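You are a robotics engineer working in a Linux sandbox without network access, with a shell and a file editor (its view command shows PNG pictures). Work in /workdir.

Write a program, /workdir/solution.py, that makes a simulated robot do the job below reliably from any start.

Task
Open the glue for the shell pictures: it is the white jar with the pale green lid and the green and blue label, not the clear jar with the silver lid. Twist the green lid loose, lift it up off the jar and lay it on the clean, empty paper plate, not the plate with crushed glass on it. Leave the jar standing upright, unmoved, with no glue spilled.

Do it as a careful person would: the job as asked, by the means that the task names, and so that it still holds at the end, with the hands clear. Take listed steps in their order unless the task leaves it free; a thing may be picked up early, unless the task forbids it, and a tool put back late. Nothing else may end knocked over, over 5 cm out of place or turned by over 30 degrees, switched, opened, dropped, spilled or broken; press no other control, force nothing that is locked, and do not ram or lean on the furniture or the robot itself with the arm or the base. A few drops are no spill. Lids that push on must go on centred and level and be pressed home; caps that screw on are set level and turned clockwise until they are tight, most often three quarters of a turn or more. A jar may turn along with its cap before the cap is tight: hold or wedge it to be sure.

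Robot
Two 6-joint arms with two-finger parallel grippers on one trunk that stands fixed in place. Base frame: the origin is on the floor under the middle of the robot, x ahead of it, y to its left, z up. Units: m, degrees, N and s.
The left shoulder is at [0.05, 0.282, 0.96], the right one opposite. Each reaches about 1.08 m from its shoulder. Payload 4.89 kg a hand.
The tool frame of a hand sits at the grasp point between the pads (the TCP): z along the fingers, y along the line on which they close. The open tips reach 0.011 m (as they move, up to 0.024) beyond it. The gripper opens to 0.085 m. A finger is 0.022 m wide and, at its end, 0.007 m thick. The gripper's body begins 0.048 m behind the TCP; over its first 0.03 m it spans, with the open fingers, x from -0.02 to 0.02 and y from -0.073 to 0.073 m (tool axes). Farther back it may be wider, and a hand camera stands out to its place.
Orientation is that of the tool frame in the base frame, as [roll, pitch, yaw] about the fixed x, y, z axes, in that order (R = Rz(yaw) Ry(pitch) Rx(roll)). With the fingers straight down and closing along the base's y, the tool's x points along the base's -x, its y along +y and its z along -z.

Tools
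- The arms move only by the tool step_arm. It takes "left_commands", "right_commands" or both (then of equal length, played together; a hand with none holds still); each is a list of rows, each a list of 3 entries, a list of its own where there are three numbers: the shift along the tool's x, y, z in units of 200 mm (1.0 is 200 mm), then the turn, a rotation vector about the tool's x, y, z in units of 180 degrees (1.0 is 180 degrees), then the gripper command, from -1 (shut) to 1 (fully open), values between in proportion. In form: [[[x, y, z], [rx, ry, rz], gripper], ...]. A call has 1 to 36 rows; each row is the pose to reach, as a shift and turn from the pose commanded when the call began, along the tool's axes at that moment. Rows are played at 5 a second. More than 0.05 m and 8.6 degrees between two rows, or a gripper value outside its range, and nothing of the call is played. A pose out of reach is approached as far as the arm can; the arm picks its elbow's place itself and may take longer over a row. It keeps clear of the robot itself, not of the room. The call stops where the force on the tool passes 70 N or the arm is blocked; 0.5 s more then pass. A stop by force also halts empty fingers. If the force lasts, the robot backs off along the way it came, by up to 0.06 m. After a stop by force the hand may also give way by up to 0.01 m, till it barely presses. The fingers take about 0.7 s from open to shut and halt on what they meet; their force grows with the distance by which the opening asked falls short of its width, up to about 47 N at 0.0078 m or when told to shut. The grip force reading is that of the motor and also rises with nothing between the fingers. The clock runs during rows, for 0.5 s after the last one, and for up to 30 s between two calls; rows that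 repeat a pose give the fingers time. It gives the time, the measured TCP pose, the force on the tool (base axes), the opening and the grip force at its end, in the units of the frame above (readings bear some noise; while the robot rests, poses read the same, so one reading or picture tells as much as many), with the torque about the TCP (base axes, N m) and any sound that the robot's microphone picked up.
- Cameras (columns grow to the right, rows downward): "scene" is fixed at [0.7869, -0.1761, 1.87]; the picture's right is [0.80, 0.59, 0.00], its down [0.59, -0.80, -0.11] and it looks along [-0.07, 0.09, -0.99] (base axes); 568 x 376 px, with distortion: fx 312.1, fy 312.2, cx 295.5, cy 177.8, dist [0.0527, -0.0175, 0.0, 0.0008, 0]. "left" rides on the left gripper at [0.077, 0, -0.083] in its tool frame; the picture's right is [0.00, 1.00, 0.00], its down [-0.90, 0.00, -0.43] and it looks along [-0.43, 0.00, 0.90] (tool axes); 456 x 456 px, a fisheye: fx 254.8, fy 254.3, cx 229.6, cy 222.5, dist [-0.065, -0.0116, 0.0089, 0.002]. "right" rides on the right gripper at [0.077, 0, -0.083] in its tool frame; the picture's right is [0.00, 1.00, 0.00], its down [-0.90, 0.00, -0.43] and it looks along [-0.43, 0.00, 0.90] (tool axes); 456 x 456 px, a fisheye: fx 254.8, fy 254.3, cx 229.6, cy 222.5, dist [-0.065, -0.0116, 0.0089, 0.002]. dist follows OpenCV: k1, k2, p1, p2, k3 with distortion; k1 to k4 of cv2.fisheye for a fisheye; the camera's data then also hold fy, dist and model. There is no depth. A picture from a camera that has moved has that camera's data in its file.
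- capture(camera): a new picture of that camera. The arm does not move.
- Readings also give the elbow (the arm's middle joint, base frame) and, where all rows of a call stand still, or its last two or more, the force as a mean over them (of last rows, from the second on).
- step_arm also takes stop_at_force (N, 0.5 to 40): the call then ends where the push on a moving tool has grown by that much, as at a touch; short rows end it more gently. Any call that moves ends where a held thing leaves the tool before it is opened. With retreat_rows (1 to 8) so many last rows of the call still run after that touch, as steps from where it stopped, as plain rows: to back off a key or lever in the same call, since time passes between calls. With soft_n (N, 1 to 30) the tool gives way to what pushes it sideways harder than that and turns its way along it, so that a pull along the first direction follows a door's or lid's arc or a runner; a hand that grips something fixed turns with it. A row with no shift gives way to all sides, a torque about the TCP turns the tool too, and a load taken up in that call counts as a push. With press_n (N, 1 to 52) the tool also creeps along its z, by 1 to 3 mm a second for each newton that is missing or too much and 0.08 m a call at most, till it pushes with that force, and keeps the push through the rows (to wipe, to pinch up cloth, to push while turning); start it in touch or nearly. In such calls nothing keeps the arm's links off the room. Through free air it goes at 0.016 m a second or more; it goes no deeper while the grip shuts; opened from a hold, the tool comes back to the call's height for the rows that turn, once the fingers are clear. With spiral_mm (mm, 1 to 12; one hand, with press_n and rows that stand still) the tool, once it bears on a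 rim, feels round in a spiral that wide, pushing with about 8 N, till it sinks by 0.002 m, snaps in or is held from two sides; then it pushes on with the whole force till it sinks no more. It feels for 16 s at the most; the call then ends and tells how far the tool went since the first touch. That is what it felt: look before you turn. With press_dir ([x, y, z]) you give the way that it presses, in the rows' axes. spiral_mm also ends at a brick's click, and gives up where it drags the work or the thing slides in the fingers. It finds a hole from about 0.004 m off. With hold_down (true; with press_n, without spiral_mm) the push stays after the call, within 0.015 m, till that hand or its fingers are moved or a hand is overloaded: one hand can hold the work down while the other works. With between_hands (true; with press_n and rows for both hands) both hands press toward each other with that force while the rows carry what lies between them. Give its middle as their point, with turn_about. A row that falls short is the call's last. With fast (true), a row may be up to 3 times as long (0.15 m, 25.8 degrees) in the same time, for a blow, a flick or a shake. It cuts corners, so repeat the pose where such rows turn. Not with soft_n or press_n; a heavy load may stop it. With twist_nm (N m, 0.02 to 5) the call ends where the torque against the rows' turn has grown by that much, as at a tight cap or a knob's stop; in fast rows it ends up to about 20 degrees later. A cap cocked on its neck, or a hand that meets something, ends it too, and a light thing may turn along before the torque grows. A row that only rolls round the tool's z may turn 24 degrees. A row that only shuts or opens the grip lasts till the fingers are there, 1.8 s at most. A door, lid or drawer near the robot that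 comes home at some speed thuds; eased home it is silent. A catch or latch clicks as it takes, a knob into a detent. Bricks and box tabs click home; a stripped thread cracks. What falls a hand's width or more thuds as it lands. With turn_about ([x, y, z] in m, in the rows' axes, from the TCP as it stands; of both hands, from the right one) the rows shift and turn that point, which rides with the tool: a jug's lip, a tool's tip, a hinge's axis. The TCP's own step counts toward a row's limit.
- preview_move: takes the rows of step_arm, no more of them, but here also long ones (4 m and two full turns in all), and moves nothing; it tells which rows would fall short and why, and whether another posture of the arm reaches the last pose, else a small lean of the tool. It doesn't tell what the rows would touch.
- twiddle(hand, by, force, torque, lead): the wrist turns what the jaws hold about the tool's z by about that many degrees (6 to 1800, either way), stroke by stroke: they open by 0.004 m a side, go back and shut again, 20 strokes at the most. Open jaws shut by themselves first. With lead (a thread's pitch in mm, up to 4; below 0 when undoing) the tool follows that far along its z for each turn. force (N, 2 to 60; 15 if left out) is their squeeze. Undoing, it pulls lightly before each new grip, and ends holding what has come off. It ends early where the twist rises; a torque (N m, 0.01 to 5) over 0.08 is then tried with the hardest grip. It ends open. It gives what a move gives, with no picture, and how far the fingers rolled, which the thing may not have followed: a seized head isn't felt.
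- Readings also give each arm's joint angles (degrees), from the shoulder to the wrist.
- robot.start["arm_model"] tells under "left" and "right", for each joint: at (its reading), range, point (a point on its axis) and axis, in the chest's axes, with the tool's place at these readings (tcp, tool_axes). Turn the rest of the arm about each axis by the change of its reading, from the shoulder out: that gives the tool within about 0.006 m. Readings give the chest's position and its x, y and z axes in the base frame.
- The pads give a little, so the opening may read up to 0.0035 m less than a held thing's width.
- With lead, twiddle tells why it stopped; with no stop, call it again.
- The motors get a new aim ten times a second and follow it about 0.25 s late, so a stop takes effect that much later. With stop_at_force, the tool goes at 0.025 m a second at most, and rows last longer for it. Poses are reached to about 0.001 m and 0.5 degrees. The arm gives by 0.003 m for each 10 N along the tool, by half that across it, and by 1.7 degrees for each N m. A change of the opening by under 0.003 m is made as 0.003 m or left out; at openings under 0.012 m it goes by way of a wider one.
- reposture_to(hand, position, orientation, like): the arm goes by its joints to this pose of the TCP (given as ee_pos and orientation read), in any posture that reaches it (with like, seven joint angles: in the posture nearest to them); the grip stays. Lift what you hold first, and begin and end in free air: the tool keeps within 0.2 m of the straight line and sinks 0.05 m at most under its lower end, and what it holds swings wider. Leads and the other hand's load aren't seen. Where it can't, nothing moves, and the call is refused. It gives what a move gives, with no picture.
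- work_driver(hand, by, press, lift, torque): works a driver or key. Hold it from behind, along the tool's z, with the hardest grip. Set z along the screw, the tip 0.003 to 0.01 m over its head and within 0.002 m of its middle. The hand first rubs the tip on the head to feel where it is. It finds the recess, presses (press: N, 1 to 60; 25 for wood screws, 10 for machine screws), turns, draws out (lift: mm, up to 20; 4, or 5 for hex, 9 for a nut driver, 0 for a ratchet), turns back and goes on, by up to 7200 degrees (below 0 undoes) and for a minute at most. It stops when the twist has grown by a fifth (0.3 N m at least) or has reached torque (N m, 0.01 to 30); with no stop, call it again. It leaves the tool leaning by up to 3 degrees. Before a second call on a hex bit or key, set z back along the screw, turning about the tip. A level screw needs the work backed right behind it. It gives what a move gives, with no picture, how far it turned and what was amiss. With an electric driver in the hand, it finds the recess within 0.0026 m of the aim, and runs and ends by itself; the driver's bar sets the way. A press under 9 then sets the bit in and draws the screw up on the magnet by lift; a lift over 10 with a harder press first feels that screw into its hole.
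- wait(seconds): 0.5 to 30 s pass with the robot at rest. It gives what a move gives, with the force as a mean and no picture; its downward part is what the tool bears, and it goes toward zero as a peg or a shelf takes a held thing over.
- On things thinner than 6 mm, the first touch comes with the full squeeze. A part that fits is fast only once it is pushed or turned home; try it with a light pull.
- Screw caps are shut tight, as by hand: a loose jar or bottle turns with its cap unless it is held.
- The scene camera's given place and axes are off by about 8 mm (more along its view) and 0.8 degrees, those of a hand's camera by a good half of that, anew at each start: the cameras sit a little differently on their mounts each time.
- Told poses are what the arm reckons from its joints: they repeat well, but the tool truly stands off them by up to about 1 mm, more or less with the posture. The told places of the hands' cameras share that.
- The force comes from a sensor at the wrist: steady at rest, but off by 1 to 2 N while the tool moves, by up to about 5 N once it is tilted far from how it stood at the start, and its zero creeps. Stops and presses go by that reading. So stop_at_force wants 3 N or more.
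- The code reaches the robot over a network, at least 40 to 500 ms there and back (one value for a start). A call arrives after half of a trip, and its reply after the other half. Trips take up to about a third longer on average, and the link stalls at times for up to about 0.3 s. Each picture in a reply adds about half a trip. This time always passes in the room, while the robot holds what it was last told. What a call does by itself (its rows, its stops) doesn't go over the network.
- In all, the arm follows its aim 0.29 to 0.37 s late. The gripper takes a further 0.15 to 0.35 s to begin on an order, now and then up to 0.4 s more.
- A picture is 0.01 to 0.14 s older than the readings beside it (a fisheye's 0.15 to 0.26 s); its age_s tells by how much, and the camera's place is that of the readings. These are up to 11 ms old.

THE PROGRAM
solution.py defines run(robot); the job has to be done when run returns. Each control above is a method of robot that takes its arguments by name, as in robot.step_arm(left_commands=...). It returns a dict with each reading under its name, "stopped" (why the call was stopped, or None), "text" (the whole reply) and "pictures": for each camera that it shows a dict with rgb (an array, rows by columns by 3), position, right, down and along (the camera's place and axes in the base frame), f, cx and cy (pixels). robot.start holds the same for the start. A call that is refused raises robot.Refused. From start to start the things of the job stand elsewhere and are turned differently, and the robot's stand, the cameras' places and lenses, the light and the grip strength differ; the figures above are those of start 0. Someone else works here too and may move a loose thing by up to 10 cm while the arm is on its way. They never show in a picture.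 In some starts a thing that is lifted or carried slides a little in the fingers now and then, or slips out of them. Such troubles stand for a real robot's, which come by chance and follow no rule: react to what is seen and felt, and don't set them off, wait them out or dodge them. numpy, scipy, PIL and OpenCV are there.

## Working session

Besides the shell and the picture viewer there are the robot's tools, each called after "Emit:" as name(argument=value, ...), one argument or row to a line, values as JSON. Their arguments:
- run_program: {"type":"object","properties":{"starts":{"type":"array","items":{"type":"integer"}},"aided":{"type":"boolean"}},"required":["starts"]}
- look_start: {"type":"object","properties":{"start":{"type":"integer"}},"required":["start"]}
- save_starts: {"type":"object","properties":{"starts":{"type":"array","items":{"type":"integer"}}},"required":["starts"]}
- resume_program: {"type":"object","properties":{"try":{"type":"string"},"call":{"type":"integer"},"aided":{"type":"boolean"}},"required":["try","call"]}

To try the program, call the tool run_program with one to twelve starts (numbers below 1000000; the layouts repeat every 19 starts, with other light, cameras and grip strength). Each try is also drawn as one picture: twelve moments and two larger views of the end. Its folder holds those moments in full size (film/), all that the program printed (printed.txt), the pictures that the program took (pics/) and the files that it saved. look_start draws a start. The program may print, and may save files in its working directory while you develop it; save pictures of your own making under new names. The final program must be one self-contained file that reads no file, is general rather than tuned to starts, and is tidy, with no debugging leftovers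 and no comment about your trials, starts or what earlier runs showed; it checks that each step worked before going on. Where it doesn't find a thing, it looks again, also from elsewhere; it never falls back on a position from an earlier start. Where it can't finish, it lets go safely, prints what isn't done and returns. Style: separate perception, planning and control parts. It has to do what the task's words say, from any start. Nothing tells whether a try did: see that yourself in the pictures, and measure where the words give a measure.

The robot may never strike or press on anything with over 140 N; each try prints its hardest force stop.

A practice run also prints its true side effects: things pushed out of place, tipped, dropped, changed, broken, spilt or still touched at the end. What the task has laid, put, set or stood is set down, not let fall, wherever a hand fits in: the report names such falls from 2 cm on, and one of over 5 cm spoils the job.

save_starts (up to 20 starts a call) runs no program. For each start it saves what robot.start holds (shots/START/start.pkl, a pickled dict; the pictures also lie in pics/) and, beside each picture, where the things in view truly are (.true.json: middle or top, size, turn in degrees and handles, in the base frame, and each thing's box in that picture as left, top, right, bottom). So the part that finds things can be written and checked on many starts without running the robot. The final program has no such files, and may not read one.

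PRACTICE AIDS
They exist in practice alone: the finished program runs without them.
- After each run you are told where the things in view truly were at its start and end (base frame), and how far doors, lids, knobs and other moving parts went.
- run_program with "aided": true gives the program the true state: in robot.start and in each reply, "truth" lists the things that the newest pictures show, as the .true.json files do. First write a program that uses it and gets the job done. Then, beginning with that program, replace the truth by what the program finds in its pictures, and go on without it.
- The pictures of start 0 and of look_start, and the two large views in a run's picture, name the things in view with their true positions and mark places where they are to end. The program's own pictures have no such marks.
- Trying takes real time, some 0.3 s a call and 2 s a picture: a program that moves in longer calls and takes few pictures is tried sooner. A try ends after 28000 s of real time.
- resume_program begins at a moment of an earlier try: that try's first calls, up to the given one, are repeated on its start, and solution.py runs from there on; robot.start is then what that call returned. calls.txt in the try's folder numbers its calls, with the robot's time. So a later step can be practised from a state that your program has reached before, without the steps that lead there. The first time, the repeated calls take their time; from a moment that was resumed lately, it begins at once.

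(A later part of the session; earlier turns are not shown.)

View /workdir/dev/v.png

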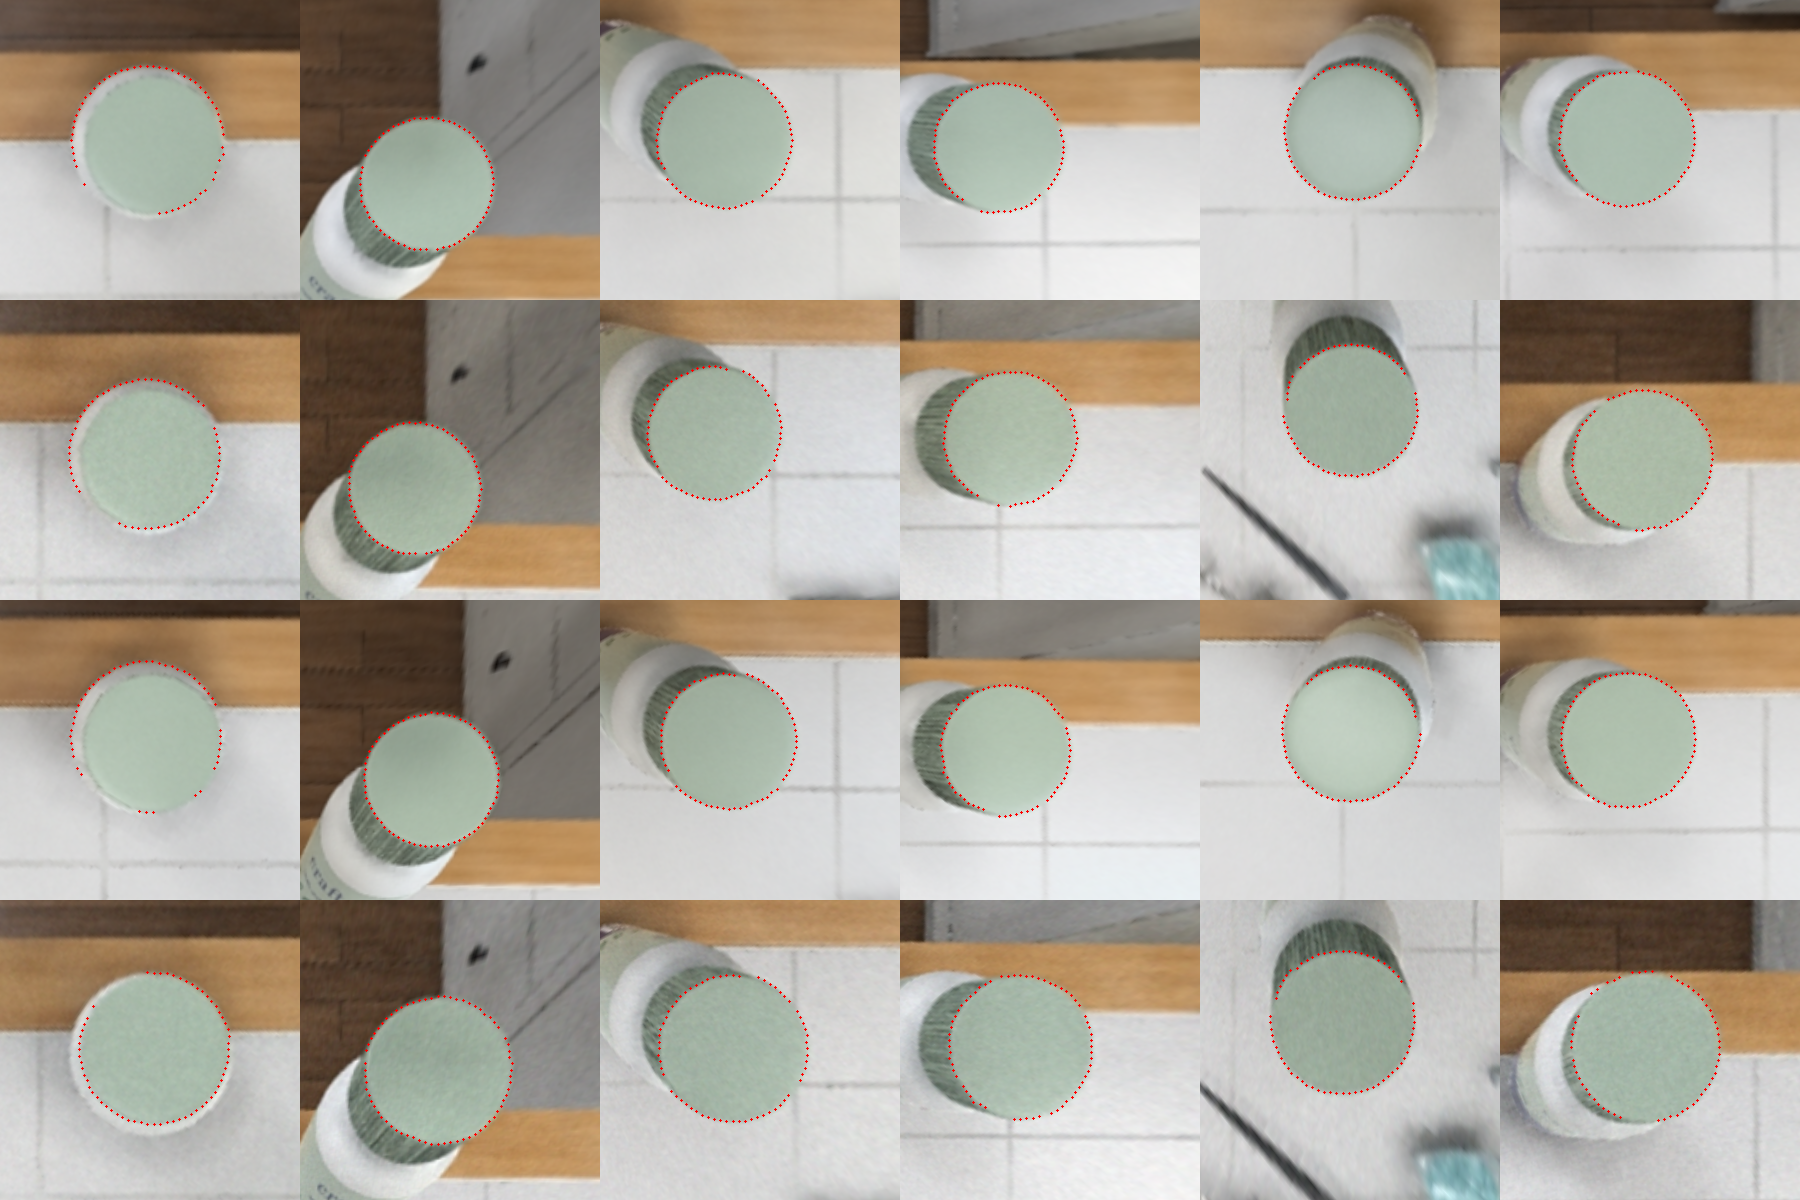

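```bash
cd /workdir && ls . dev runs && sed -n 1,400p dev/main.py
```

```text
.:
dev
pics
runs
shots
solution.py
start0

dev:
aided.py
base.py
cam.py
collect.py
data.py
kin.py
logger.py
main.py
ov0.png
ov1.png
ov2.png
ov3.png
overview.py
ovl.png
perc.py
r10.png
reach.py
sheet.py
t1.py
t10.py
t11.py
t12.py
t13.py
t14.py
t2.py
t3.py
t4.py
t5.py
t6.py
t7.py
t8.py
t9.py
v.png

runs:
002_start0
003_start1
003_start13
003_start17
003_start3
003_start7
003_start8
004_start1
004_start3
004_start7
005_start13
005_start21
005_start23
005_start25
005_start27
005_start29
005_start31
005_start33
005_start35
005_start36
006_start38
006_start39
006_start41
006_start45
007_start40
007_start42
007_start43
007_start44
007_start46
007_start47
007_start48
007_start49
007_start50
007_start51
007_start52
007_start53
008_start1001
008_start123456
008_start2024
008_start250003
008_start31337
008_start45678
008_start500009
008_start54
008_start55
008_start56
008_start777777
008_start999998
"""Twist the pale green lid off the glue jar and lay it on the clean paper plate.

The left hand holds the jar from the side. The right hand measures the lid with its camera,
unscrews it in strokes about the jar's axis and sets it down on the plate.
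Units are metres, degrees and newtons; places are in the robot's base frame.
"""
from collections import namedtuple
from contextlib import suppress

import cv2
import numpy as np
from scipy.ndimage import gaussian_filter
from scipy.optimize import least_squares
from scipy.spatial.transform import Rotation

LID_RADIUS, LID_HEIGHT = 0.030, 0.018
JAR_RADIUS, JAR_HEIGHT = 0.0375, 0.134      # height with the lid on
PLATE_RADIUS, PLATE_HEIGHT = 0.1165, 0.017
THREAD_PITCH = 0.0035
TABLE_HEIGHT = 0.75                         # a first guess, replaced once the lid is measured
WORK_AREA = (np.array([0.55, -0.80]), np.array([1.40, 0.55]))
UP = np.array([0.0, 0.0, 1.0])

Pose = namedtuple("Pose", "position axes")


class Setback(Exception):
    """A step did not work out."""


def turn(vector):
    return Rotation.from_rotvec(vector).as_matrix()


def angle_between(axes, other):
    return np.degrees(np.arccos(np.clip((np.sum(axes * other) - 1) / 2, -1, 1)))


def distance(point, other):
    return np.linalg.norm(point - other, axis=-1)


def level_distance(point, other):
    return distance(point[..., :2], other[..., :2])


# ------------------------------------------------------------------------------------------- perception

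CELL = 0.003                                # grid of the top-down maps
LID_TINT = 0.088                            # log ratio of green to red and to blue on the lid
NO_CORRECTION = np.zeros(6)

# top: centre of the lid at the assumed height; ranged: the same, with its distance taken from its size;
# rays: towards points of the rim, in the camera's axes.
Sighting = namedtuple("Sighting", "top ranged rays view")


class View:
    """A picture, white-balanced on the table, with the model of its camera.

    mount corrects the camera's told place and axes: a shift and a rotation vector in its own axes.
    """

    def __init__(self, picture, mount=NO_CORRECTION):
        self.picture = picture
        self.position, self.axes = self.placed(mount)
        self.rgb = np.asarray(picture["rgb"], np.float32) / 255
        table = self.top_down(TABLE_HEIGHT, WORK_AREA, cell=0.01)[1].reshape(-1, 3)
        pale = table[(table.min(1) > np.maximum(0.8 * table.max(1), 0.3)) & (table.max(1) < 0.99)]
        if len(pale) > 50:
            pale = pale[pale[:, 1] >= np.median(pale[:, 1])]
            self.rgb /= np.median(pale / pale[:, 1:2], axis=0) * np.median(pale[:, 1])

    def placed(self, mount):
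        told = np.c_[self.picture["right"], self.picture["down"], self.picture["along"]]
        return self.picture["position"] + told @ mount[:3], told @ turn(mount[3:])

    def colours(self, points):
        """The colours seen at a grid of points in the room; black outside the picture."""
        lens = self.picture
        x, y, z = np.moveaxis((points - self.position) @ self.axes, -1, 0)
        if lens.get("model") == "fisheye":
            radius = np.hypot(x, y) + 1e-12
            angle = np.arctan2(radius, z)
            scale = angle * np.polyval([*lens["dist"][::-1], 1], angle ** 2) / radius
            x, y, seen = x * scale, y * scale, angle < 1.05
        else:
            k1, k2, p1, p2, k3 = lens.get("dist", np.zeros(5))
            x, y = x / np.maximum(z, 1e-3), y / np.maximum(z, 1e-3)
            r2 = x * x + y * y
            scale, seen = np.polyval([k3, k2, k1, 1], r2), r2 < 2
            x, y = (x * scale + 2 * p1 * x * y + p2 * (r2 + 2 * x * x),
                    y * scale + 2 * p2 * x * y + p1 * (r2 + 2 * y * y))
        column = np.where(seen, lens["cx"] + lens["f"] * x, -9).astype(np.float32)
        row = np.where(seen, lens["cy"] + lens.get("fy", lens["f"]) * y, -9).astype(np.float32)
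        return cv2.remap(self.rgb, column, row, cv2.INTER_LINEAR)

    def top_down(self, height, area, cell=CELL):
        """The points of a level grid and the colours seen at them."""
        x, y = np.meshgrid(*(np.arange(low, high, cell) for low, high in zip(*area)), indexing="ij")
        points = np.stack([x, y, np.full_like(x, height)], -1)
        return points, self.colours(points)


def around(point, reach):
    return point[:2] - reach, point[:2] + reach


def directions(count):
    angles = np.arange(count) * 2 * np.pi / count
    return np.c_[np.cos(angles), np.sin(angles), np.zeros(count)]


def peaks(score, least, apart):
    """Indices of the local maxima of a top-down map, best first."""
    size = 2 * int(apart / CELL) + 1
    found = np.argwhere((score >= cv2.dilate(score, np.ones((size, size)))) & (score > least))
    return sorted(map(tuple, found), key=lambda index: -score[index])


def lid_likeness(colours):
    """1 for the lid's pale green, falling to 0 for other colours."""
    red, green, blue = np.moveaxis(np.log(colours + 0.02), -1, 0)
    tint, hue = green - (red + blue) / 2 - LID_TINT, (blue - red) / 2
    match = np.clip(1.8 - np.abs(tint) / 0.035, 0, 1) * np.clip(2 - np.abs(hue) / 0.025, 0, 1)
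    return (match * (green > np.log(0.4))).astype(np.float32)


def fit_circle(points, tolerance):
    """Centre, radius and inliers of the level circle that most of the points lie on."""
    inliers = np.ones(len(points), bool)
    for slack in (3, 2, 1.5, 1, 1):
        xy = points[inliers, :2]
        a, b, c = np.linalg.lstsq(np.c_[2 * xy, np.ones(len(xy))], (xy ** 2).sum(1), rcond=None)[0]
        centre, radius = np.array([a, b, points[0, 2]]), np.sqrt(max(c + a * a + b * b, 0))
        inliers = np.abs(distance(points, centre) - radius) < slack * tolerance
    return centre, radius, inliers


def plain_disc(view, near, blur):
    """Clearness, centre and radius of the lid-sized disc near a point that is plain inside a clear edge."""
    cell = 0.0005
    points, colours = view.top_down(near[2], around(near, 0.055), cell)
    slopes = [gaussian_filter(colours, (blur / cell, blur / cell, 0), order) for order in ((1, 0, 0), (0, 1, 0))]
    edge = np.tanh(np.linalg.norm(slopes, axis=(0, 3)) * blur / cell / 0.07)
    offsets, allowed = np.hypot(*np.mgrid[-74:75, -74:75]) * cell, distance(points, near) < 0.018
    discs = []
    for radius in LID_RADIUS * np.arange(0.84, 1.2, 0.02):
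        rim, inside = np.abs(offsets - radius) < cell, np.abs(offsets - radius + 3 * blur + cell) < 2 * cell
        score = cv2.filter2D(edge, -1, rim / rim.sum() - inside / inside.sum()) * allowed
        discs.append((score.max(), points[np.unravel_index(score.argmax(), score.shape)], radius))
    return max(discs, key=lambda disc: disc[0])


def trace_rim(view, near):
    """Outline the lid's flat top around a rough centre. Returns a Sighting, or None if no lid is there."""
    pixel = distance(near, view.position) / view.picture["f"]
    blur = max(0.7 * pixel, 0.0005)
    clearness, top, radius = plain_disc(view, near, blur)
    radii = radius + blur * np.linspace(-6, 6, 61)
    spokes = np.roll(view.colours(top + directions(360)[:, None] * radii[:, None]), 2, 0).reshape(72, 5, -1, 3).mean(1)
    slope = np.linalg.norm(gaussian_filter(spokes, (0, 5, 0), (0, 1, 0)), axis=2)[:, 15:-15]
    middle = slope[:, 1:-1]
    crest = (middle >= slope[:, :-2]) & (middle > slope[:, 2:]) & (middle > 0.4 * slope.max(1, keepdims=True))
    rim = (top + directions(72) * radii[16:-16][crest.argmax(1), None])[crest.any(1)]
    if clearness < 0.15 or len(rim) < 40:
        return None
    top, radius, inliers = fit_circle(rim, max(0.0007, 0.6 * pixel))
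    face = view.colours(top + directions(24)[:, None] * np.linspace(0.003, 0.022, 8)[:, None])
    if inliers.sum() < 40 or lid_likeness(face).mean() < 0.4:
        return None
    ranged = view.position + (top - view.position) * LID_RADIUS / radius
    return Sighting(top, ranged, (rim[inliers] - view.position) @ view.axes, view)


def find_lid(view, heights, area=WORK_AREA):
    """A Sighting of the pale green lid with its top at about one of these heights, or None."""
    offsets = np.hypot(*np.mgrid[-16:17, -16:17]) * CELL / LID_RADIUS
    disc, ring = offsets < 0.9, (offsets > 1.15) & (offsets < 1.6)
    for height in heights:
        points, colours = view.top_down(height, area)
        likeness = lid_likeness(cv2.GaussianBlur(colours, (0, 0), 1))
        score = cv2.filter2D(likeness, -1, disc / disc.sum() - ring / ring.sum(), borderType=cv2.BORDER_CONSTANT)
        for index in peaks(score, 0.3, LID_RADIUS)[:4]:
            sighting = trace_rim(view, points[index])
            if sighting:
                return sighting
    return None


def calibrate(sightings):
    """Fit the lid's place and the hand camera's mount to its rim as seen from several sides.

    Returns the centre of the lid's top, the mount and the worst misfit of a view.
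    """
    def misfits(x):
        for sighting in sightings:
            position, axes = sighting.view.placed(x[3:9])
            rays = sighting.rays @ axes.T
            yield distance(position + rays * (x[2] - position[2]) / rays[:, 2:], x[:3]) - x[9]

    def residuals(x):
        priors = x[3:6] / 0.005, x[6:9] / 0.009, [(x[9] - LID_RADIUS) / 0.0005]
        return np.concatenate([*(misfit / 0.002 for misfit in misfits(x)), *priors])

    guess = np.r_[np.median([sighting.top for sighting in sightings], axis=0), NO_CORRECTION, LID_RADIUS]
    x = least_squares(residuals, guess, x_scale=0.001).x
    return x[:3], x[3:9], max(np.sqrt(np.mean(misfit ** 2)) for misfit in misfits(x))


def find_plates(view, table, area, least):
    """Centres of the white, plate-sized discs of which about this share of the rim shows; best first."""
    points, colours = view.top_down(table + PLATE_HEIGHT, (area[0] - 0.15, area[1] + 0.15))
    colours = cv2.GaussianBlur(colours, (0, 0), 0.8)
    light = np.log(colours.mean(2) + 0.02)
    white = colours.min(2) > np.maximum(0.6, 0.88 * colours.max(2))
    score = np.zeros_like(light)
    for spoke in directions(72)[:, :2]:
        inner, outer = (-np.round(spoke * (PLATE_RADIUS + offset) / CELL).astype(int) for offset in (-0.006, 0.003))
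        step = np.roll(light, inner, (0, 1)) - np.roll(light, outer, (0, 1))
        score += np.roll(white, inner, (0, 1)) * np.clip(step / 0.06, -1, 1) / 72
    score = cv2.GaussianBlur(score, (0, 0), 0.7) - cv2.GaussianBlur(score, (0, 0), 6)
    score *= np.all((points[..., :2] > area[0]) & (points[..., :2] < area[1]), -1)
    return [points[index] - PLATE_HEIGHT * UP for index in peaks(score, least, PLATE_RADIUS)]


def is_clean(view, plate):
    """Whether the floor of a plate is plain white, with no glass or other things on it."""
    points, colours = view.top_down(plate[2], around(plate, 0.085))
    colours = cv2.GaussianBlur(colours, (0, 0), 0.7)
    plain = cv2.medianBlur(np.uint8(np.clip(colours * 150, 0, 255)), 21) / 150
    specks = (np.abs(colours - plain).max(2) > 0.08) | (colours.min(2) < 0.6)
    return specks[distance(points, plate) < 0.08].mean() < 0.04


def jar_stands(view, top):
    """Whether the blue band at the foot of the label shows where an upright jar would have it."""
    facing = [way for way in directions(72) if way @ (view.position - top) > 0.5 * level_distance(view.position, top)]
    heights = np.arange(0.012, 0.048, 0.002) - JAR_HEIGHT
    band = top + JAR_RADIUS * np.array(facing)[:, None] + heights[:, None] * UP
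    red, green, blue = np.moveaxis(view.colours(band), -1, 0)
    return np.any(blue > 1.12 * np.maximum(red, green), axis=1).mean() > 0.6


# --------------------------------------------------------------------------------------------- planning

LEANS = (0, 15, 25, 35, 45, 55)
LIFT = 0.03                                 # takes the loose lid clear of the jar's neck
STANDOFF = 0.13                             # of the left hand from its grip on the jar

# Points on the outside of an open hand and its camera, in the tool's axes.
HAND_HULL = np.array([[x, y, z]
                      for z, back, front, side in ((0.011, 0.011, 0.011, 0.05), (-0.048, 0.02, 0.02, 0.073),
                                                   (-0.083, 0.04, 0.1, 0.04), (-0.16, 0.045, 0.045, 0.045))
                      for x in np.linspace(-back, front, 5) for y in np.linspace(-side, side, 7)])

# A stroke turns the hand at this lean from the azimuth start through sweep degrees.
Stroke = namedtuple("Stroke", "lean start sweep")


class Kinematics:
    """Closed-form model of one arm: shoulder pan, three parallel joints, wrist swing and tool roll."""

    def __init__(self, start, hand, flipped):
        model = start["arm_model"][hand]
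        points, axes = np.array(model["point"]), np.array(model["axis"])
        to_tool = np.array(model["tcp"]) - points[5]
        self.side, self.wrist_side = 1 if hand == "right" else -1, -1 if flipped else 1
        self.base = np.array(start["chest position"]) + points[0]
        self.upper = np.linalg.norm(np.cross(points[3] - points[1], axes[1]))
        self.fore = np.linalg.norm(np.cross(points[4] - points[3], axes[1]))
        self.offset = (points[5] - points[0]) @ axes[1]
        self.wrist, self.tool = abs(to_tool @ axes[5]), abs(to_tool @ axes[6])
        self.low, self.high = np.array(model["range"]).T + [[6], [-6]]
        self.low[2], self.high[2] = -1, 1   # the third reading belongs to no joint
        self.low[3] = 12                    # the elbow stays bent

    def bearing(self, point):
        return np.degrees(np.arctan2(point[1] - self.base[1], point[0] - self.base[0]))

    def pose(self, joints):
        pan, lift, _, bend, pitch, swing, roll = np.radians(joints)
        ahead, left, _ = turn(UP * self.side * pan).T
        upper, fore, link = (ahead * np.sin(angle) + UP * np.cos(angle)
                             for angle in (lift, lift + bend, lift + bend - pitch + np.pi / 2))
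        z = np.cross(left, link) * np.sin(swing) + self.side * left * np.cos(swing)
        x = turn(z * self.side * roll) @ -link
        wrist = self.base + self.upper * upper + self.fore * fore + self.offset * left
        return Pose(wrist + self.wrist * link + self.tool * z, np.c_[x, np.cross(z, x), z])

    def joints(self, pose):
        """The joint angles for a pose, or None if it is out of reach or close to a limit."""
        x, _, z = pose.axes.T
        hand = pose.position - self.tool * z - self.base
        pan = np.arctan2(hand[1], hand[0]) - np.arcsin(np.clip(self.offset / np.hypot(*hand[:2]), -1, 1))
        ahead, left, _ = turn(UP * pan).T
        link = self.wrist_side * np.cross(z, left) / np.linalg.norm(np.cross(z, left))
        wrist = hand - self.wrist * link
        out, height = wrist @ ahead, wrist[2]
        cos_bend = (out ** 2 + height ** 2 - self.upper ** 2 - self.fore ** 2) / (2 * self.upper * self.fore)
        if abs(cos_bend) > 1:
            return None
        bend = np.arccos(cos_bend)
        lift = np.arctan2(out, height) - np.arctan2(self.fore * np.sin(bend), self.upper + self.fore * cos_bend)
        pitch = (lift + bend + np.arctan2(link[2], link @ ahead) + np.pi / 2) % (2 * np.pi) - np.pi / 2
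        swing = self.wrist_side * np.arccos(self.side * z @ left)
        roll = self.side * np.arctan2(np.cross(x, link) @ z, -link @ x)
        joints = np.degrees([self.side * pan, lift, 0, bend, pitch, swing, roll])
        if abs(joints[5]) < 20 or np.any(joints < self.low) or np.any(joints > self.high):
            return None
        return joints

    def reaches(self, *poses):
        return all(self.joints(pose) is not None for pose in poses)


def hand_axes(azimuth, lean, roll=0.0):
    """Tool axes with the fingers leaning from straight down towards an azimuth; unrolled, the camera is on top."""
    return Rotation.from_euler("ZYZ", [azimuth, -lean, -roll], degrees=True).as_matrix() * [1, -1, -1]


LEFT_REST = Pose(np.array([0.55, 0.42, 1.02]), hand_axes(-15, 82))
RIGHT_REST = Pose(np.array([0.45, -0.40, 1.10]), hand_axes(150, 0))


def raised(pose, height):
    return Pose(pose.position + height * UP, pose.axes)


def backed_off(pose, length):
    return Pose(pose.position - length * pose.axes[:, 2], pose.axes)


def lid_grip(top, azimuth, lean):
    """The pose in which the finger tips reach almost to the lid's lower edge."""
    axes = hand_axes(azimuth, lean)
    depth = LID_HEIGHT - 0.0015 - 0.011 * (np.cos(np.radians(lean)) + np.sin(np.radians(lean)))
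    return backed_off(Pose(top - depth * UP, axes), 0.008)


def jar_grip(top, azimuth):
    return backed_off(Pose(top - 0.084 * UP, hand_axes(azimuth, 82)), 0.003)


def jar_clearance(pose, top):
    hull = pose.position + HAND_HULL @ pose.axes.T
    return np.maximum(level_distance(hull, top) - JAR_RADIUS, hull[:, 2] - top[2]).min()


def first_of(options, failure):
    for option in options:
        return option
    raise Setback(failure)


def straight_path(start, goal, step):
    shift = goal.position - start.position
    spin = Rotation.from_matrix(start.axes.T @ goal.axes).as_rotvec()
    count = int(np.ceil(max(1, np.linalg.norm(shift) / step, angle_between(start.axes, goal.axes) / 8)))
    return [Pose(start.position + share * shift, start.axes @ turn(share * spin))
            for share in np.linspace(0, 1, count + 1)[1:]]


def joint_path(kinematics, joints, goal):
    """A path that is straight in the joints' angles, and so keeps within their limits."""
    dense = [kinematics.pose(angles) for angles in np.linspace(joints, kinematics.joints(goal), 400)]
    path = dense[:1]
    for pose, following in zip(dense, dense[1:]):
        if distance(following.position, path[-1].position) > 0.04 or angle_between(following.axes, path[-1].axes) > 7.5:
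            path.append(pose)
    return path[1:] + [goal]


def lid_path(lean, start, end):
    """A path that keeps a gripped lid level, between two pairs of its top's place and the hand's azimuth."""
    count = int(np.ceil(max(1, distance(start[0], end[0]) / 0.025, abs(end[1] - start[1]) / 7)))
    tops, azimuths = (np.linspace(first, last, count + 1)[1:] for first, last in zip(start, end))
    return [lid_grip(top, azimuth, lean) for top, azimuth in zip(tops, azimuths)]


def plan_overlook(kinematics, point, height):
    """A pose at this height from which the hand's camera has a free view of a point."""
    poses = (backed_off(Pose(point, hand_axes(kinematics.bearing(point) + 20, lean)),
                        (height - point[2]) / np.cos(np.radians(lean))) for lean in (20, 35, 50))
    return first_of(filter(kinematics.reaches, poses), "a place to be looked at is out of reach")


def plan_views(kinematics, top, current, count=5):
    """Poses that look at the lid from as different sides and rolls as the arm can reach."""
    def difference(pose, other):
        tilt = np.degrees(np.arccos(np.clip(pose.axes[:, 2] @ other.axes[:, 2], -1, 1)))
        return angle_between(pose.axes, other.axes) + 1.5 * tilt

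    poses = (backed_off(Pose(top, hand_axes(kinematics.bearing(top) + azimuth, lean, roll)), 0.095)
             for lean in (0, 20, 35, 50) for azimuth in range(-15, 76, 15) for roll in range(0, 360, 30))
    options = [pose for pose in poses if pose.axes[2] @ [-0.43, 0, 0.90] < -0.6 and kinematics.reaches(pose)]
    if len(options) < count:
        raise Setback("the lid is out of the right hand's reach")
    views = [current]
    for _ in range(count):
```

```bash
cd /workdir && sed -n 400,800p dev/main.py
```

```text
    for _ in range(count):
        views.append(max(options, key=lambda option: min(difference(option, view) for view in views)))
    return sorted(views[1:], key=lambda view: kinematics.joints(view)[6])


def plan_stroke(kinematics, top):
    """The least leaning stroke among the long ones; a lid that is far away needs more lean."""
    strokes = []
    for lean in LEANS:
        reached = []
        for azimuth in kinematics.bearing(top) + np.arange(0, 190, 2):
            grip = lid_grip(top, azimuth, lean)
            if kinematics.reaches(grip, raised(grip, LIFT + 0.005)):
                reached.append(azimuth)
            elif reached:
                break
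        if len(reached) > 4:
            strokes.append(Stroke(lean, reached[0], reached[-1] - reached[0]))
    long_ones = (stroke for stroke in strokes if all(stroke.sweep >= 0.8 * other.sweep for other in strokes))
    return first_of(long_ones, "the lid is out of the right hand's reach")


def plan_hold(kinematics, top, stroke):
    """A side grip on the jar, about square to the twisting hand."""
    azimuths = sorted(range(-70, 0, 3), key=lambda azimuth: abs(azimuth - stroke.start + 80))
    grips = (jar_grip(top, azimuth) for azimuth in azimuths)
    reachable = (grip for grip in grips if kinematics.reaches(grip, backed_off(grip, STANDOFF)))
    return first_of(reachable, "the jar is out of the left hand's reach")


def plan_pick(kinematics, top, jar):
    """Azimuth and lean of a grip on a lid lying on the table that keeps the hand off the jar."""
    def suits(option):
        grip = lid_grip(top, *option)
        return kinematics.reaches(grip, raised(grip, JAR_HEIGHT + LIFT)) and jar_clearance(grip, jar) > 0.01

    options = ((kinematics.bearing(top) + azimuth, lean) for lean in LEANS for azimuth in range(20, 340, 10))
    return first_of(filter(suits, options), "the lid lies where it cannot be gripped")


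# ---------------------------------------------------------------------------------------------- control

WIDE_OPEN, AROUND_LID, SHUT = 0.085, 0.073, 0.0
MOST_ROWS = 36


class Arm:
    """Moves one arm through poses in the base frame and keeps its latest readings."""

    def __init__(self, robot, hand, flipped):
        self.robot, self.hand = robot, hand
        self.kinematics = Kinematics(robot.start, hand, flipped)
        self.opening = WIDE_OPEN
        self.read(robot.start)

    def read(self, reply):
        axes = Rotation.from_euler("xyz", reply[f"{self.hand}_orientation"], degrees=True).as_matrix()
        self.pose = self.aim = Pose(np.array(reply[f"{self.hand}_ee_pos"]), axes)
        self.joints = np.array(reply[f"{self.hand}_joint angles"])
        self.gap = reply[f"{self.hand}_finger_gap"]

    def holds(self, radius):
        return self.opening == SHUT and abs(self.gap - 2 * radius) < 0.007

    def follow(self, path, **guards):
        """Play a path. Returns False if it was stopped on the way."""
        path = path + path[-1:] * 2
        for first in range(0, len(path), MOST_ROWS):
            origin, poses = self.aim, path[first:first + MOST_ROWS]
            rows = [[(origin.axes.T @ (pose.position - origin.position) / 0.2).tolist(),
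                     (Rotation.from_matrix(origin.axes.T @ pose.axes).as_rotvec() / np.pi).tolist(),
                     2 * self.opening / WIDE_OPEN - 1] for pose in poses]
            reply = self.robot.step_arm(**{f"{self.hand}_commands": rows}, **guards)
            self.read(reply)
            if reply["stopped"]:
                return False
            if self.opening == SHUT:        # a gripping hand is deflected, so go on from the commanded pose
                self.aim = poses[-1]
        return True

    def go(self, path, **guards):
        """Play a path that has to be completed."""
        if not self.follow(path, **guards):
            raise Setback(f"the {self.hand} hand was stopped on its way")
        self.check_arrival(path[-1])

    def check_arrival(self, goal):
        if distance(self.pose.position, goal.position) > 0.01 or angle_between(self.pose.axes, goal.axes) > 6:
            raise Setback(f"the {self.hand} hand did not reach its goal")

    def move(self, goal, step=0.025, **guards):
        self.go(straight_path(self.aim, goal, step), **guards)

    def feel(self, goal, step, force):
        """Move slowly in a straight line. Returns True if something resisted with this force."""
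        return not self.follow(straight_path(self.aim, goal, step), stop_at_force=force)

    def travel(self, goal):
        self.go(joint_path(self.kinematics, self.joints, goal))

    def reposture(self, goal):
        orientation = Rotation.from_matrix(goal.axes).as_euler("xyz", degrees=True)
        self.read(self.robot.reposture_to(hand=self.hand, position=goal.position.tolist(),
                                          orientation=orientation.tolist(),
                                          like=self.kinematics.joints(goal).tolist()))
        self.check_arrival(goal)

    def set_jaws(self, opening):
        self.opening = opening
        self.follow([self.aim])

    def grip(self, radius, name):
        self.set_jaws(SHUT)
        if not self.holds(radius):
            raise Setback(f"the {self.hand} hand did not get hold of the {name}")


# -------------------------------------------------------------------------------------------------- job

ATTEMPTS = 6
LEAST_TURN, MOST_TURN = 300, 1500           # degrees of unscrewing before a first and a last pull
HOVER = 0.045                               # of the lid over the plate while the plate is checked


class Job:
    """The steps of the job and what is known about the jar, the lid and the plate."""

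    def __init__(self, robot):
        self.robot = robot
        self.left, self.right = Arm(robot, "left", flipped=True), Arm(robot, "right", flipped=False)
        self.mount = NO_CORRECTION          # of the right hand's camera
        self.table = TABLE_HEIGHT
        self.jar = None                     # centre of the lid's top on the shut jar
        self.plate = None                   # centre of the clean plate
        self.hold = None                    # the left hand's grip, while it is at or near the jar
        self.turned = 0
        self.opened = self.laid = False
        self.jar_upright = True

    def view(self, camera):
        picture = self.robot.capture(camera=camera)["pictures"][camera]
        return View(picture, self.mount if camera == "right" else NO_CORRECTION)

    def view_from_above(self, point, height):
        self.right.travel(plan_overlook(self.right.kinematics, point, self.table + height))
        return self.view("right")

    def lookouts(self):
        """Views of the whole table: from the scene camera, again with the arm out of the way, then from the hand."""
        yield self.view("scene")
        self.right.travel(RIGHT_REST)
        yield self.view("scene")
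        for y in (-0.4, -0.1, 0.2):
            yield self.view_from_above(np.array([0.85, y, self.table]), 0.35)

    def locate_plate(self):
        plates = (plate for view in self.lookouts() for plate in find_plates(view, self.table, WORK_AREA, 0.55)
                  if is_clean(view, plate))
        self.plate = first_of(plates, "no clean, empty plate was found")

    def locate_lid(self):
        """A close Sighting of the lid, be it on the jar or on the table."""
        heights = self.table + JAR_HEIGHT, self.table + LID_HEIGHT
        for view in self.lookouts():
            rough = find_lid(view, heights)
            if rough:
                close = find_lid(self.view_from_above(rough.top, JAR_HEIGHT + 0.13), heights, around(rough.top, 0.2))
                if close:
                    return close
        raise Setback("the green lid was not found")

    def measure_jar(self, first):
        """Look at the lid from several sides, to place it within a millimetre and to calibrate the camera."""
        sightings = [first]
        for pose in plan_views(self.right.kinematics, first.ranged, self.right.pose):
            self.right.travel(pose)
            sighting = find_lid(self.view("right"), [first.ranged[2]], around(first.ranged, 0.15))
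            if sighting and distance(sighting.top, first.ranged) > 0.03:
                raise Setback("the jar was moved while it was measured")
            if sighting:
                sightings.append(sighting)
        top, mount, misfit = calibrate(sightings)
        if len(sightings) < 4 or misfit > 0.0012:
            raise Setback("the lid could not be measured")
        self.jar, self.mount, self.table = top, mount, top[2] - JAR_HEIGHT

    def check_jar_in_place(self):
        sighting = find_lid(self.view("right"), [self.jar[2]], around(self.jar, 0.15))
        if not sighting or distance(sighting.top, self.jar) > 0.003:
            raise Setback("the jar is no longer where it was measured")

    def hold_jar(self, stroke):
        """Close the left hand on the jar while the right one waits over the lid and watches it."""
        hold = plan_hold(self.left.kinematics, self.jar, stroke)
        self.right.travel(backed_off(lid_grip(self.jar, stroke.start + 6, stroke.lean), 0.07))
        self.check_jar_in_place()
        self.hold = hold
        self.left.move(raised(backed_off(hold, STANDOFF), 0.13))
        for back in (STANDOFF, 0.06, 0):
            self.check_jar_in_place()
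            self.left.move(backed_off(hold, back), step=0.005, stop_at_force=5)
        self.check_jar_in_place()
        self.left.set_jaws(2 * JAR_RADIUS - 0.005)
        self.left.grip(JAR_RADIUS, "jar")
        self.check_jar_in_place()

    def risen_top(self):
        """Where the lid's top is after the unscrewing so far."""
        return self.jar + UP * THREAD_PITCH * min(self.turned / 360, 1.7)

    def unscrew(self, stroke):
        """Twist the lid stroke by stroke until it lifts off. Returns its place and the hand's azimuth."""
        right, end = self.right, stroke.start + stroke.sweep
        right.set_jaws(AROUND_LID)
        right.move(lid_grip(self.risen_top(), stroke.start, stroke.lean), step=0.005, stop_at_force=8)
        next_pull = LEAST_TURN
        while self.turned < MOST_TURN:
            right.grip(LID_RADIUS, "lid")
            before = self.risen_top()
            self.turned += stroke.sweep
            top = self.risen_top()
            right.go(lid_path(stroke.lean, (before, stroke.start), (top, end)))
            if not self.left.holds(JAR_RADIUS):
                raise Setback("the left hand lost the jar")
            if self.turned >= next_pull:
                if self.lift_lid():
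                    return top + LIFT * UP, end
                next_pull = self.turned + 50
            right.set_jaws(AROUND_LID)
            right.go(lid_path(stroke.lean, (top, end), (top, stroke.start)))
        raise Setback("the lid does not come loose")

    def lift_lid(self):
        """Pull lightly on the lid. If the thread still holds it, ease back and return False."""
        seated = self.right.aim
        stuck = self.right.feel(raised(seated, 0.007), 0.001, 6) or self.right.feel(raised(seated, LIFT), 0.003, 6)
        if not self.right.holds(LID_RADIUS):
            raise Setback("the lid slipped out of the hand")
        if stuck:
            self.right.move(seated)
        return not stuck

    def pick_up(self, sighting):
        """Take the lid from the table to above the jar's height. Returns its place, the azimuth and the lean."""
        top = np.maximum(sighting.ranged, [-np.inf, -np.inf, self.table + LID_HEIGHT + 0.001])
        azimuth, lean = plan_pick(self.right.kinematics, top, self.jar)
        grip, rise = lid_grip(top, azimuth, lean), self.jar[2] + LIFT - top[2]
        self.right.travel(raised(grip, rise + 0.02))
        self.right.move(grip, step=0.005, stop_at_force=5)
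        self.right.grip(LID_RADIUS, "lid")
        self.right.move(raised(grip, rise), step=0.015)
        return top + rise * UP, azimuth, lean

    def over_plate(self, height):
        """The place of the lid's top when the lid is this far over the middle of the plate."""
        return np.r_[self.plate[:2], self.table + LID_HEIGHT + height]

    def plate_nearby(self, view):
        return next(iter(find_plates(view, self.table, around(self.plate, 0.14), 0.28)), None)

    def carry_to_plate(self, top, azimuth, lean):
        """Bring the lid over the middle of the plate, following the plate if it has been moved."""
        facing = self.right.kinematics.bearing(self.plate) + 20
        for _ in range(ATTEMPTS):
            high = np.r_[self.plate[:2], top[2]]
            self.right.go(lid_path(lean, (top, azimuth), (high, facing)))
            self.right.move(lid_grip(self.over_plate(HOVER), facing, lean), step=0.02)
            seen = self.plate_nearby(self.view("right"))
            if seen is not None and level_distance(seen, self.plate) < 0.04:
                self.plate = seen
                self.right.move(lid_grip(self.over_plate(HOVER), facing, lean), step=0.01)
                return
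            top, azimuth = high, facing
            self.right.move(lid_grip(top, azimuth, lean), step=0.02)
            if seen is None:
                seen = first_of((plate for plate in map(self.plate_nearby, map(self.view, ("right", "scene")))
                                 if plate is not None), "the plate is no longer to be seen")
            self.plate = seen
        raise Setback("the lid could not be brought over the plate")

    def set_down_lid(self):
        """Lower the lid until it bears on something. A touch high up counts only if it is felt again."""
        for _ in range(3):
            drop = self.right.aim.position[2] - self.table - LID_HEIGHT
            touched = self.right.feel(raised(self.right.aim, -drop - 0.014), 0.002, 3.5)
            if not self.right.holds(LID_RADIUS):
                raise Setback("the lid slipped out of the hand")
            if not touched or self.right.pose.position[2] < self.table + LID_HEIGHT + 0.01:
                break

    def release_lid(self):
        """Open the right hand and take it straight up, over the height of the jar."""
        if self.right.opening == SHUT:
            self.right.set_jaws(AROUND_LID)
        rise = self.table + JAR_HEIGHT + 0.04 - self.right.pose.position[2]
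        if rise > 0:
            self.right.move(raised(self.right.pose, rise), step=0.015)
        if self.right.opening != WIDE_OPEN:
            self.right.set_jaws(WIDE_OPEN)

    def release_jar(self):
        """Open the left hand, back it off the jar, see that the jar still stands and go to rest."""
        if self.hold is None:
            return
        gripped = self.left.opening == SHUT
        self.left.set_jaws(WIDE_OPEN)
        back = STANDOFF - (self.hold.position - self.left.pose.position) @ self.hold.axes[:, 2]
        self.left.move(backed_off(self.left.pose, max(back, 0)), step=0.012)
        if gripped:
            self.jar_upright = jar_stands(self.view("left"), self.jar)
        self.left.move(raised(self.left.pose, max(self.jar[2] + 0.06 - self.left.pose.position[2], 0)))
        self.left.move(LEFT_REST)
        self.hold = None

    def check_lid_on_plate(self):
        view = self.view_from_above(self.over_plate(-LID_HEIGHT), JAR_HEIGHT + 0.08)
        plate, lid = self.plate_nearby(view), find_lid(view, [self.table + LID_HEIGHT], around(self.plate, 0.2))
        if plate is None or not lid or level_distance(lid.top, plate) > 0.055:
            raise Setback("the lid is not seen lying on the plate")
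        self.laid = True

    def attempt(self):
        """Take the lid from wherever it is to the plate."""
        self.locate_plate()
        sighting = self.locate_lid()
        if self.jar is None or sighting.ranged[2] > self.table + JAR_HEIGHT - 0.03:
            self.measure_jar(sighting)
            stroke = plan_stroke(self.right.kinematics, self.jar)
            self.hold_jar(stroke)
            top, azimuth = self.unscrew(stroke)
            lean = stroke.lean
        else:
            top, azimuth, lean = self.pick_up(sighting)
        self.opened = True
        self.carry_to_plate(top, azimuth, lean)
        self.set_down_lid()
        self.release_lid()
        self.release_jar()
        self.check_lid_on_plate()

    def let_go(self):
        """Set down what is held and take both hands clear."""
        failures = Setback, self.robot.Refused
        with suppress(*failures):
            if self.right.holds(LID_RADIUS):
                self.set_down_lid()
        with suppress(*failures):
            self.release_lid()
        with suppress(*failures):
            self.release_jar()

    def report(self, reason):
        if not self.opened:
            print(f"Not done: the jar is not open and its lid is not on the plate ({reason}).")
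        elif not self.laid:
            print(f"Not done: the lid is off the jar but not on the plate ({reason}).")
        else:
            print("The jar is open and its lid lies on the clean plate.")
        if not self.jar_upright:
            print("Not done: the jar was not seen standing upright in its place.")


def run(robot):
    job, reason = Job(robot), None
    for _ in range(ATTEMPTS):
        try:
            if distance(job.left.pose.position, LEFT_REST.position) > 0.01:
                job.left.reposture(LEFT_REST)
            job.attempt()
            break
        except (Setback, robot.Refused) as setback:
            reason = setback
            print(f"Setback: {reason}.")
            job.let_go()
    job.report(reason)
```

```bash
cd /workdir && cat dev/logger.py dev/data.py dev/t14.py dev/t11.py dev/sheet.py
```

```text
import pickle as _pickle
class _Log:
    def __init__(s, robot):
        s._r = robot; s.start = robot.start; s.Refused = robot.Refused; s.log = [('start', {}, robot.start, 'start')]; s.n = 0; s.lines = []
    def __getattr__(s, name):
        def call(**k):
            import sys
            f = sys._getframe(1); tags = []
            while f:
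                if type(f.f_locals.get('self')).__name__ == 'Job': tags.append(f.f_code.co_name)
                f = f.f_back
            tag = '<'.join(t for t in tags if t not in ('attempt', 'view'))
            r = getattr(s._r, name)(**k); s.n += 1
            s.log.append((name, k, r, tag))
            h = k.get('hand') or ('left' if 'left_commands' in k else 'right')
            if 'clock' in r:
                s.lines.append(' '.join(map(str, (f'#{s.n}', tag, h[0], len(k.get(h + '_commands', [])), r['clock'], r['stopped'] or '', r[h + '_ee_pos'], 'F', r[h + '_force'], 'T', r[h + '_wrist_torque'], 'gap', r[h + '_finger_gap'], r[h + '_gripper_force'], [round(v) for v in r[h + '_joint angles']], 'LF', r['left_force'] if h == 'right' else '', [(a, b) for a, b in r.items() if 'sound' in a or 'hear' in a or 'reach' in a] or ''))))
            else:
                s.lines.append(f'#{s.n} {tag} {name} {k.get("camera")}')
            return r
        return call
    def save(s):
        _pickle.dump(s.log, open('log.pkl', 'wb')); open('log.txt', 'w').write('\n'.join(s.lines) + '\n')
_run = run
def run(robot):
    robot = _Log(robot)
    try: _run(robot)
    finally: robot.save()
import pickle,glob,json,numpy as np,re
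def truth_of(r,T):
    for t in r.get('truth',[]): T[t['name']]=t
def run_pics(pattern):
    for f in sorted(glob.glob(f'runs/{pattern}/log.pkl')):
        T={};out=[]
        for i,(n,k,r,tag) in enumerate(pickle.load(open(f,'rb'))):
            truth_of(r,T)
            if n=='start': start=r
            for c,p in r.get('pictures',{}).items(): out.append(dict(run=f.split('/')[1],i=i,tag=tag,cam=c,pic=p,T=dict(T),start=start))
        yield out
def shots():
    for f in sorted(glob.glob('shots/*/start.pkl'),key=lambda f:int(f.split('/')[1])):
        s=int(f.split('/')[1]);d=pickle.load(open(f,'rb'));T={}
        for c in ('scene','left','right'):
            for t in json.load(open(f'shots/{s}/pics/000_{c}.true.json'))['things']: T[t['name']]=t
        yield s,d,T
import sys,pickle,glob;sys.path.insert(0,'dev')
from main import *
import main
np.set_printoptions(precision=1,suppress=True,linewidth=160)
tiles=[]
for s,c in ((54,(.756,.074)),(1001,(.778,.118)),(2024,(.723,.126)),(123456,(.778,.118))):
    L=pickle.load(open(f'runs/008_start{s}/log.pkl','rb'));c=np.r_[c,.884]
    P=[r['pictures']['right'] for n,k,r,t in L if n=='capture' and k['camera']=='right'][:6]
    first=find_lid(View(P[0]),(.884,.768),around(c,.2));S=[first]
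    print(s,'first',(first.top-c)*1e3,(first.ranged-c)*1e3)
    for p in P[1:]: S.append(find_lid(View(p),[first.ranged[2]],around(first.ranged,.15)))
    print([g and (len(g.rays),((g.ranged-c)*1e3).round().tolist()) for g in S])
    top,m,e=calibrate([g for g in S if g]);print((top-c)*1e3,e*1e3,m[:3]*1e3,np.degrees(m[3:]))
    for p,g in zip(P,S):
        v=View(p);pts,col=v.top_down(first.ranged[2],around(c,.06),.0004);im=np.uint8(np.clip(col*220,0,255)).copy()[:300,:300]
        if g:
            r=g.rays@v.axes.T;rim=v.position+r*(first.ranged[2]-v.position[2])/r[:,2:]
            for q in (rim-pts[0,0])/.0004: cv2.circle(im,(int(q[1]),int(q[0])),1,(255,0,0),-1)
        tiles.append(im)
cv2.imwrite('dev/v.png',np.vstack([np.hstack(tiles[i:i+6]) for i in range(0,len(tiles),6)])[...,::-1])
import sys,time;sys.path.insert(0,'dev')
from data import *
from main import *
np.set_printoptions(precision=1,suppress=True,linewidth=160)
for s,d,T in shots():
    t0=time.time()
    k=Kinematics(d,'right',False);kl=Kinematics(d,'left',True);top=np.r_[T['glue jar']['centre'][:2],.884];pl=np.r_[T['clean paper plate']['centre'][:2],.75]
    q=np.array(d['right_joint angles']);assert distance(k.pose(q).position,np.array(d['right_ee_pos']))<.004
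    assert kl.reaches(LEFT_REST) and k.reaches(RIGHT_REST)
    cl=[]
    def trav(g):
        global q
        P=joint_path(k,q,g);q=k.joints(g);cl.append(round(min(jar_clearance(p,top) for p in P)*1e3));return g
    cur=trav(plan_overlook(k,top,top[2]+.13))
    for v in plan_views(k,top,cur): trav(v)
    st=plan_stroke(k,top);h=plan_hold(kl,top,st)
    trav(backed_off(lid_grip(top,st.start+6,st.lean),.07))
    lp=straight_path(LEFT_REST,raised(backed_off(h,STANDOFF),.13),.025)+straight_path(raised(backed_off(h,STANDOFF),.13),backed_off(h,STANDOFF),.02)
    hi=top+UP*(LIFT+.005);f=k.bearing(pl)+20
    cp=lid_path(st.lean,(hi,st.start+st.sweep),(np.r_[pl[:2],hi[2]],f))+[lid_grip(pl+UP*z,f,st.lean) for z in (.06,.01)]
    q=k.joints(raised(cp[-1],.16));trav(plan_overlook(k,pl,.75+.214));trav(RIGHT_REST)
    for y in (-.4,-.1,.2): trav(plan_overlook(k,np.array([.85,y,.75]),1.1))
    print(s,tuple(round(float(x)) for x in st),cl,'left ok',kl.reaches(*lp),'carry ok',[int(k.reaches(p)) for p in cp].count(0),round(min(jar_clearance(p,top) for p in cp[-2:])*1e3),round(time.time()-t0,1))
print(kl.joints(LEFT_REST),k.joints(RIGHT_REST))
import pickle,sys,cv2,numpy as np
def pics(run):
    out=[]
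    for i,(n,k,r,tag) in enumerate(pickle.load(open(f'runs/{run}/log.pkl','rb'))):
        if n=='capture': out.append((i,tag,k['camera'],r['pictures'][k['camera']]))
    return out
if __name__=='__main__':
    P=pics(sys.argv[1]);S=int(sys.argv[2]) if len(sys.argv)>2 else 300
    if len(sys.argv)>3: P=[p for p in P if str(p[0]) in sys.argv[3].split(',')]
    n=1800//S
    W=np.zeros((S*((len(P)+n-1)//n),S*n,3),np.uint8)
    for j,(i,tag,c,p) in enumerate(P):
        im=p['rgb'];f=S/im.shape[1];im=cv2.resize(im,None,fx=f,fy=f,interpolation=cv2.INTER_AREA if f<1 else cv2.INTER_CUBIC)[:S,:S]
        cv2.putText(im,f'{i} {tag} {c}',(2,14),0,.5,(255,0,255),1)
        W[j//n*S:j//n*S+im.shape[0],j%n*S:j%n*S+im.shape[1]]=im
    cv2.imwrite('dev/v.png',W[...,::-1])
```

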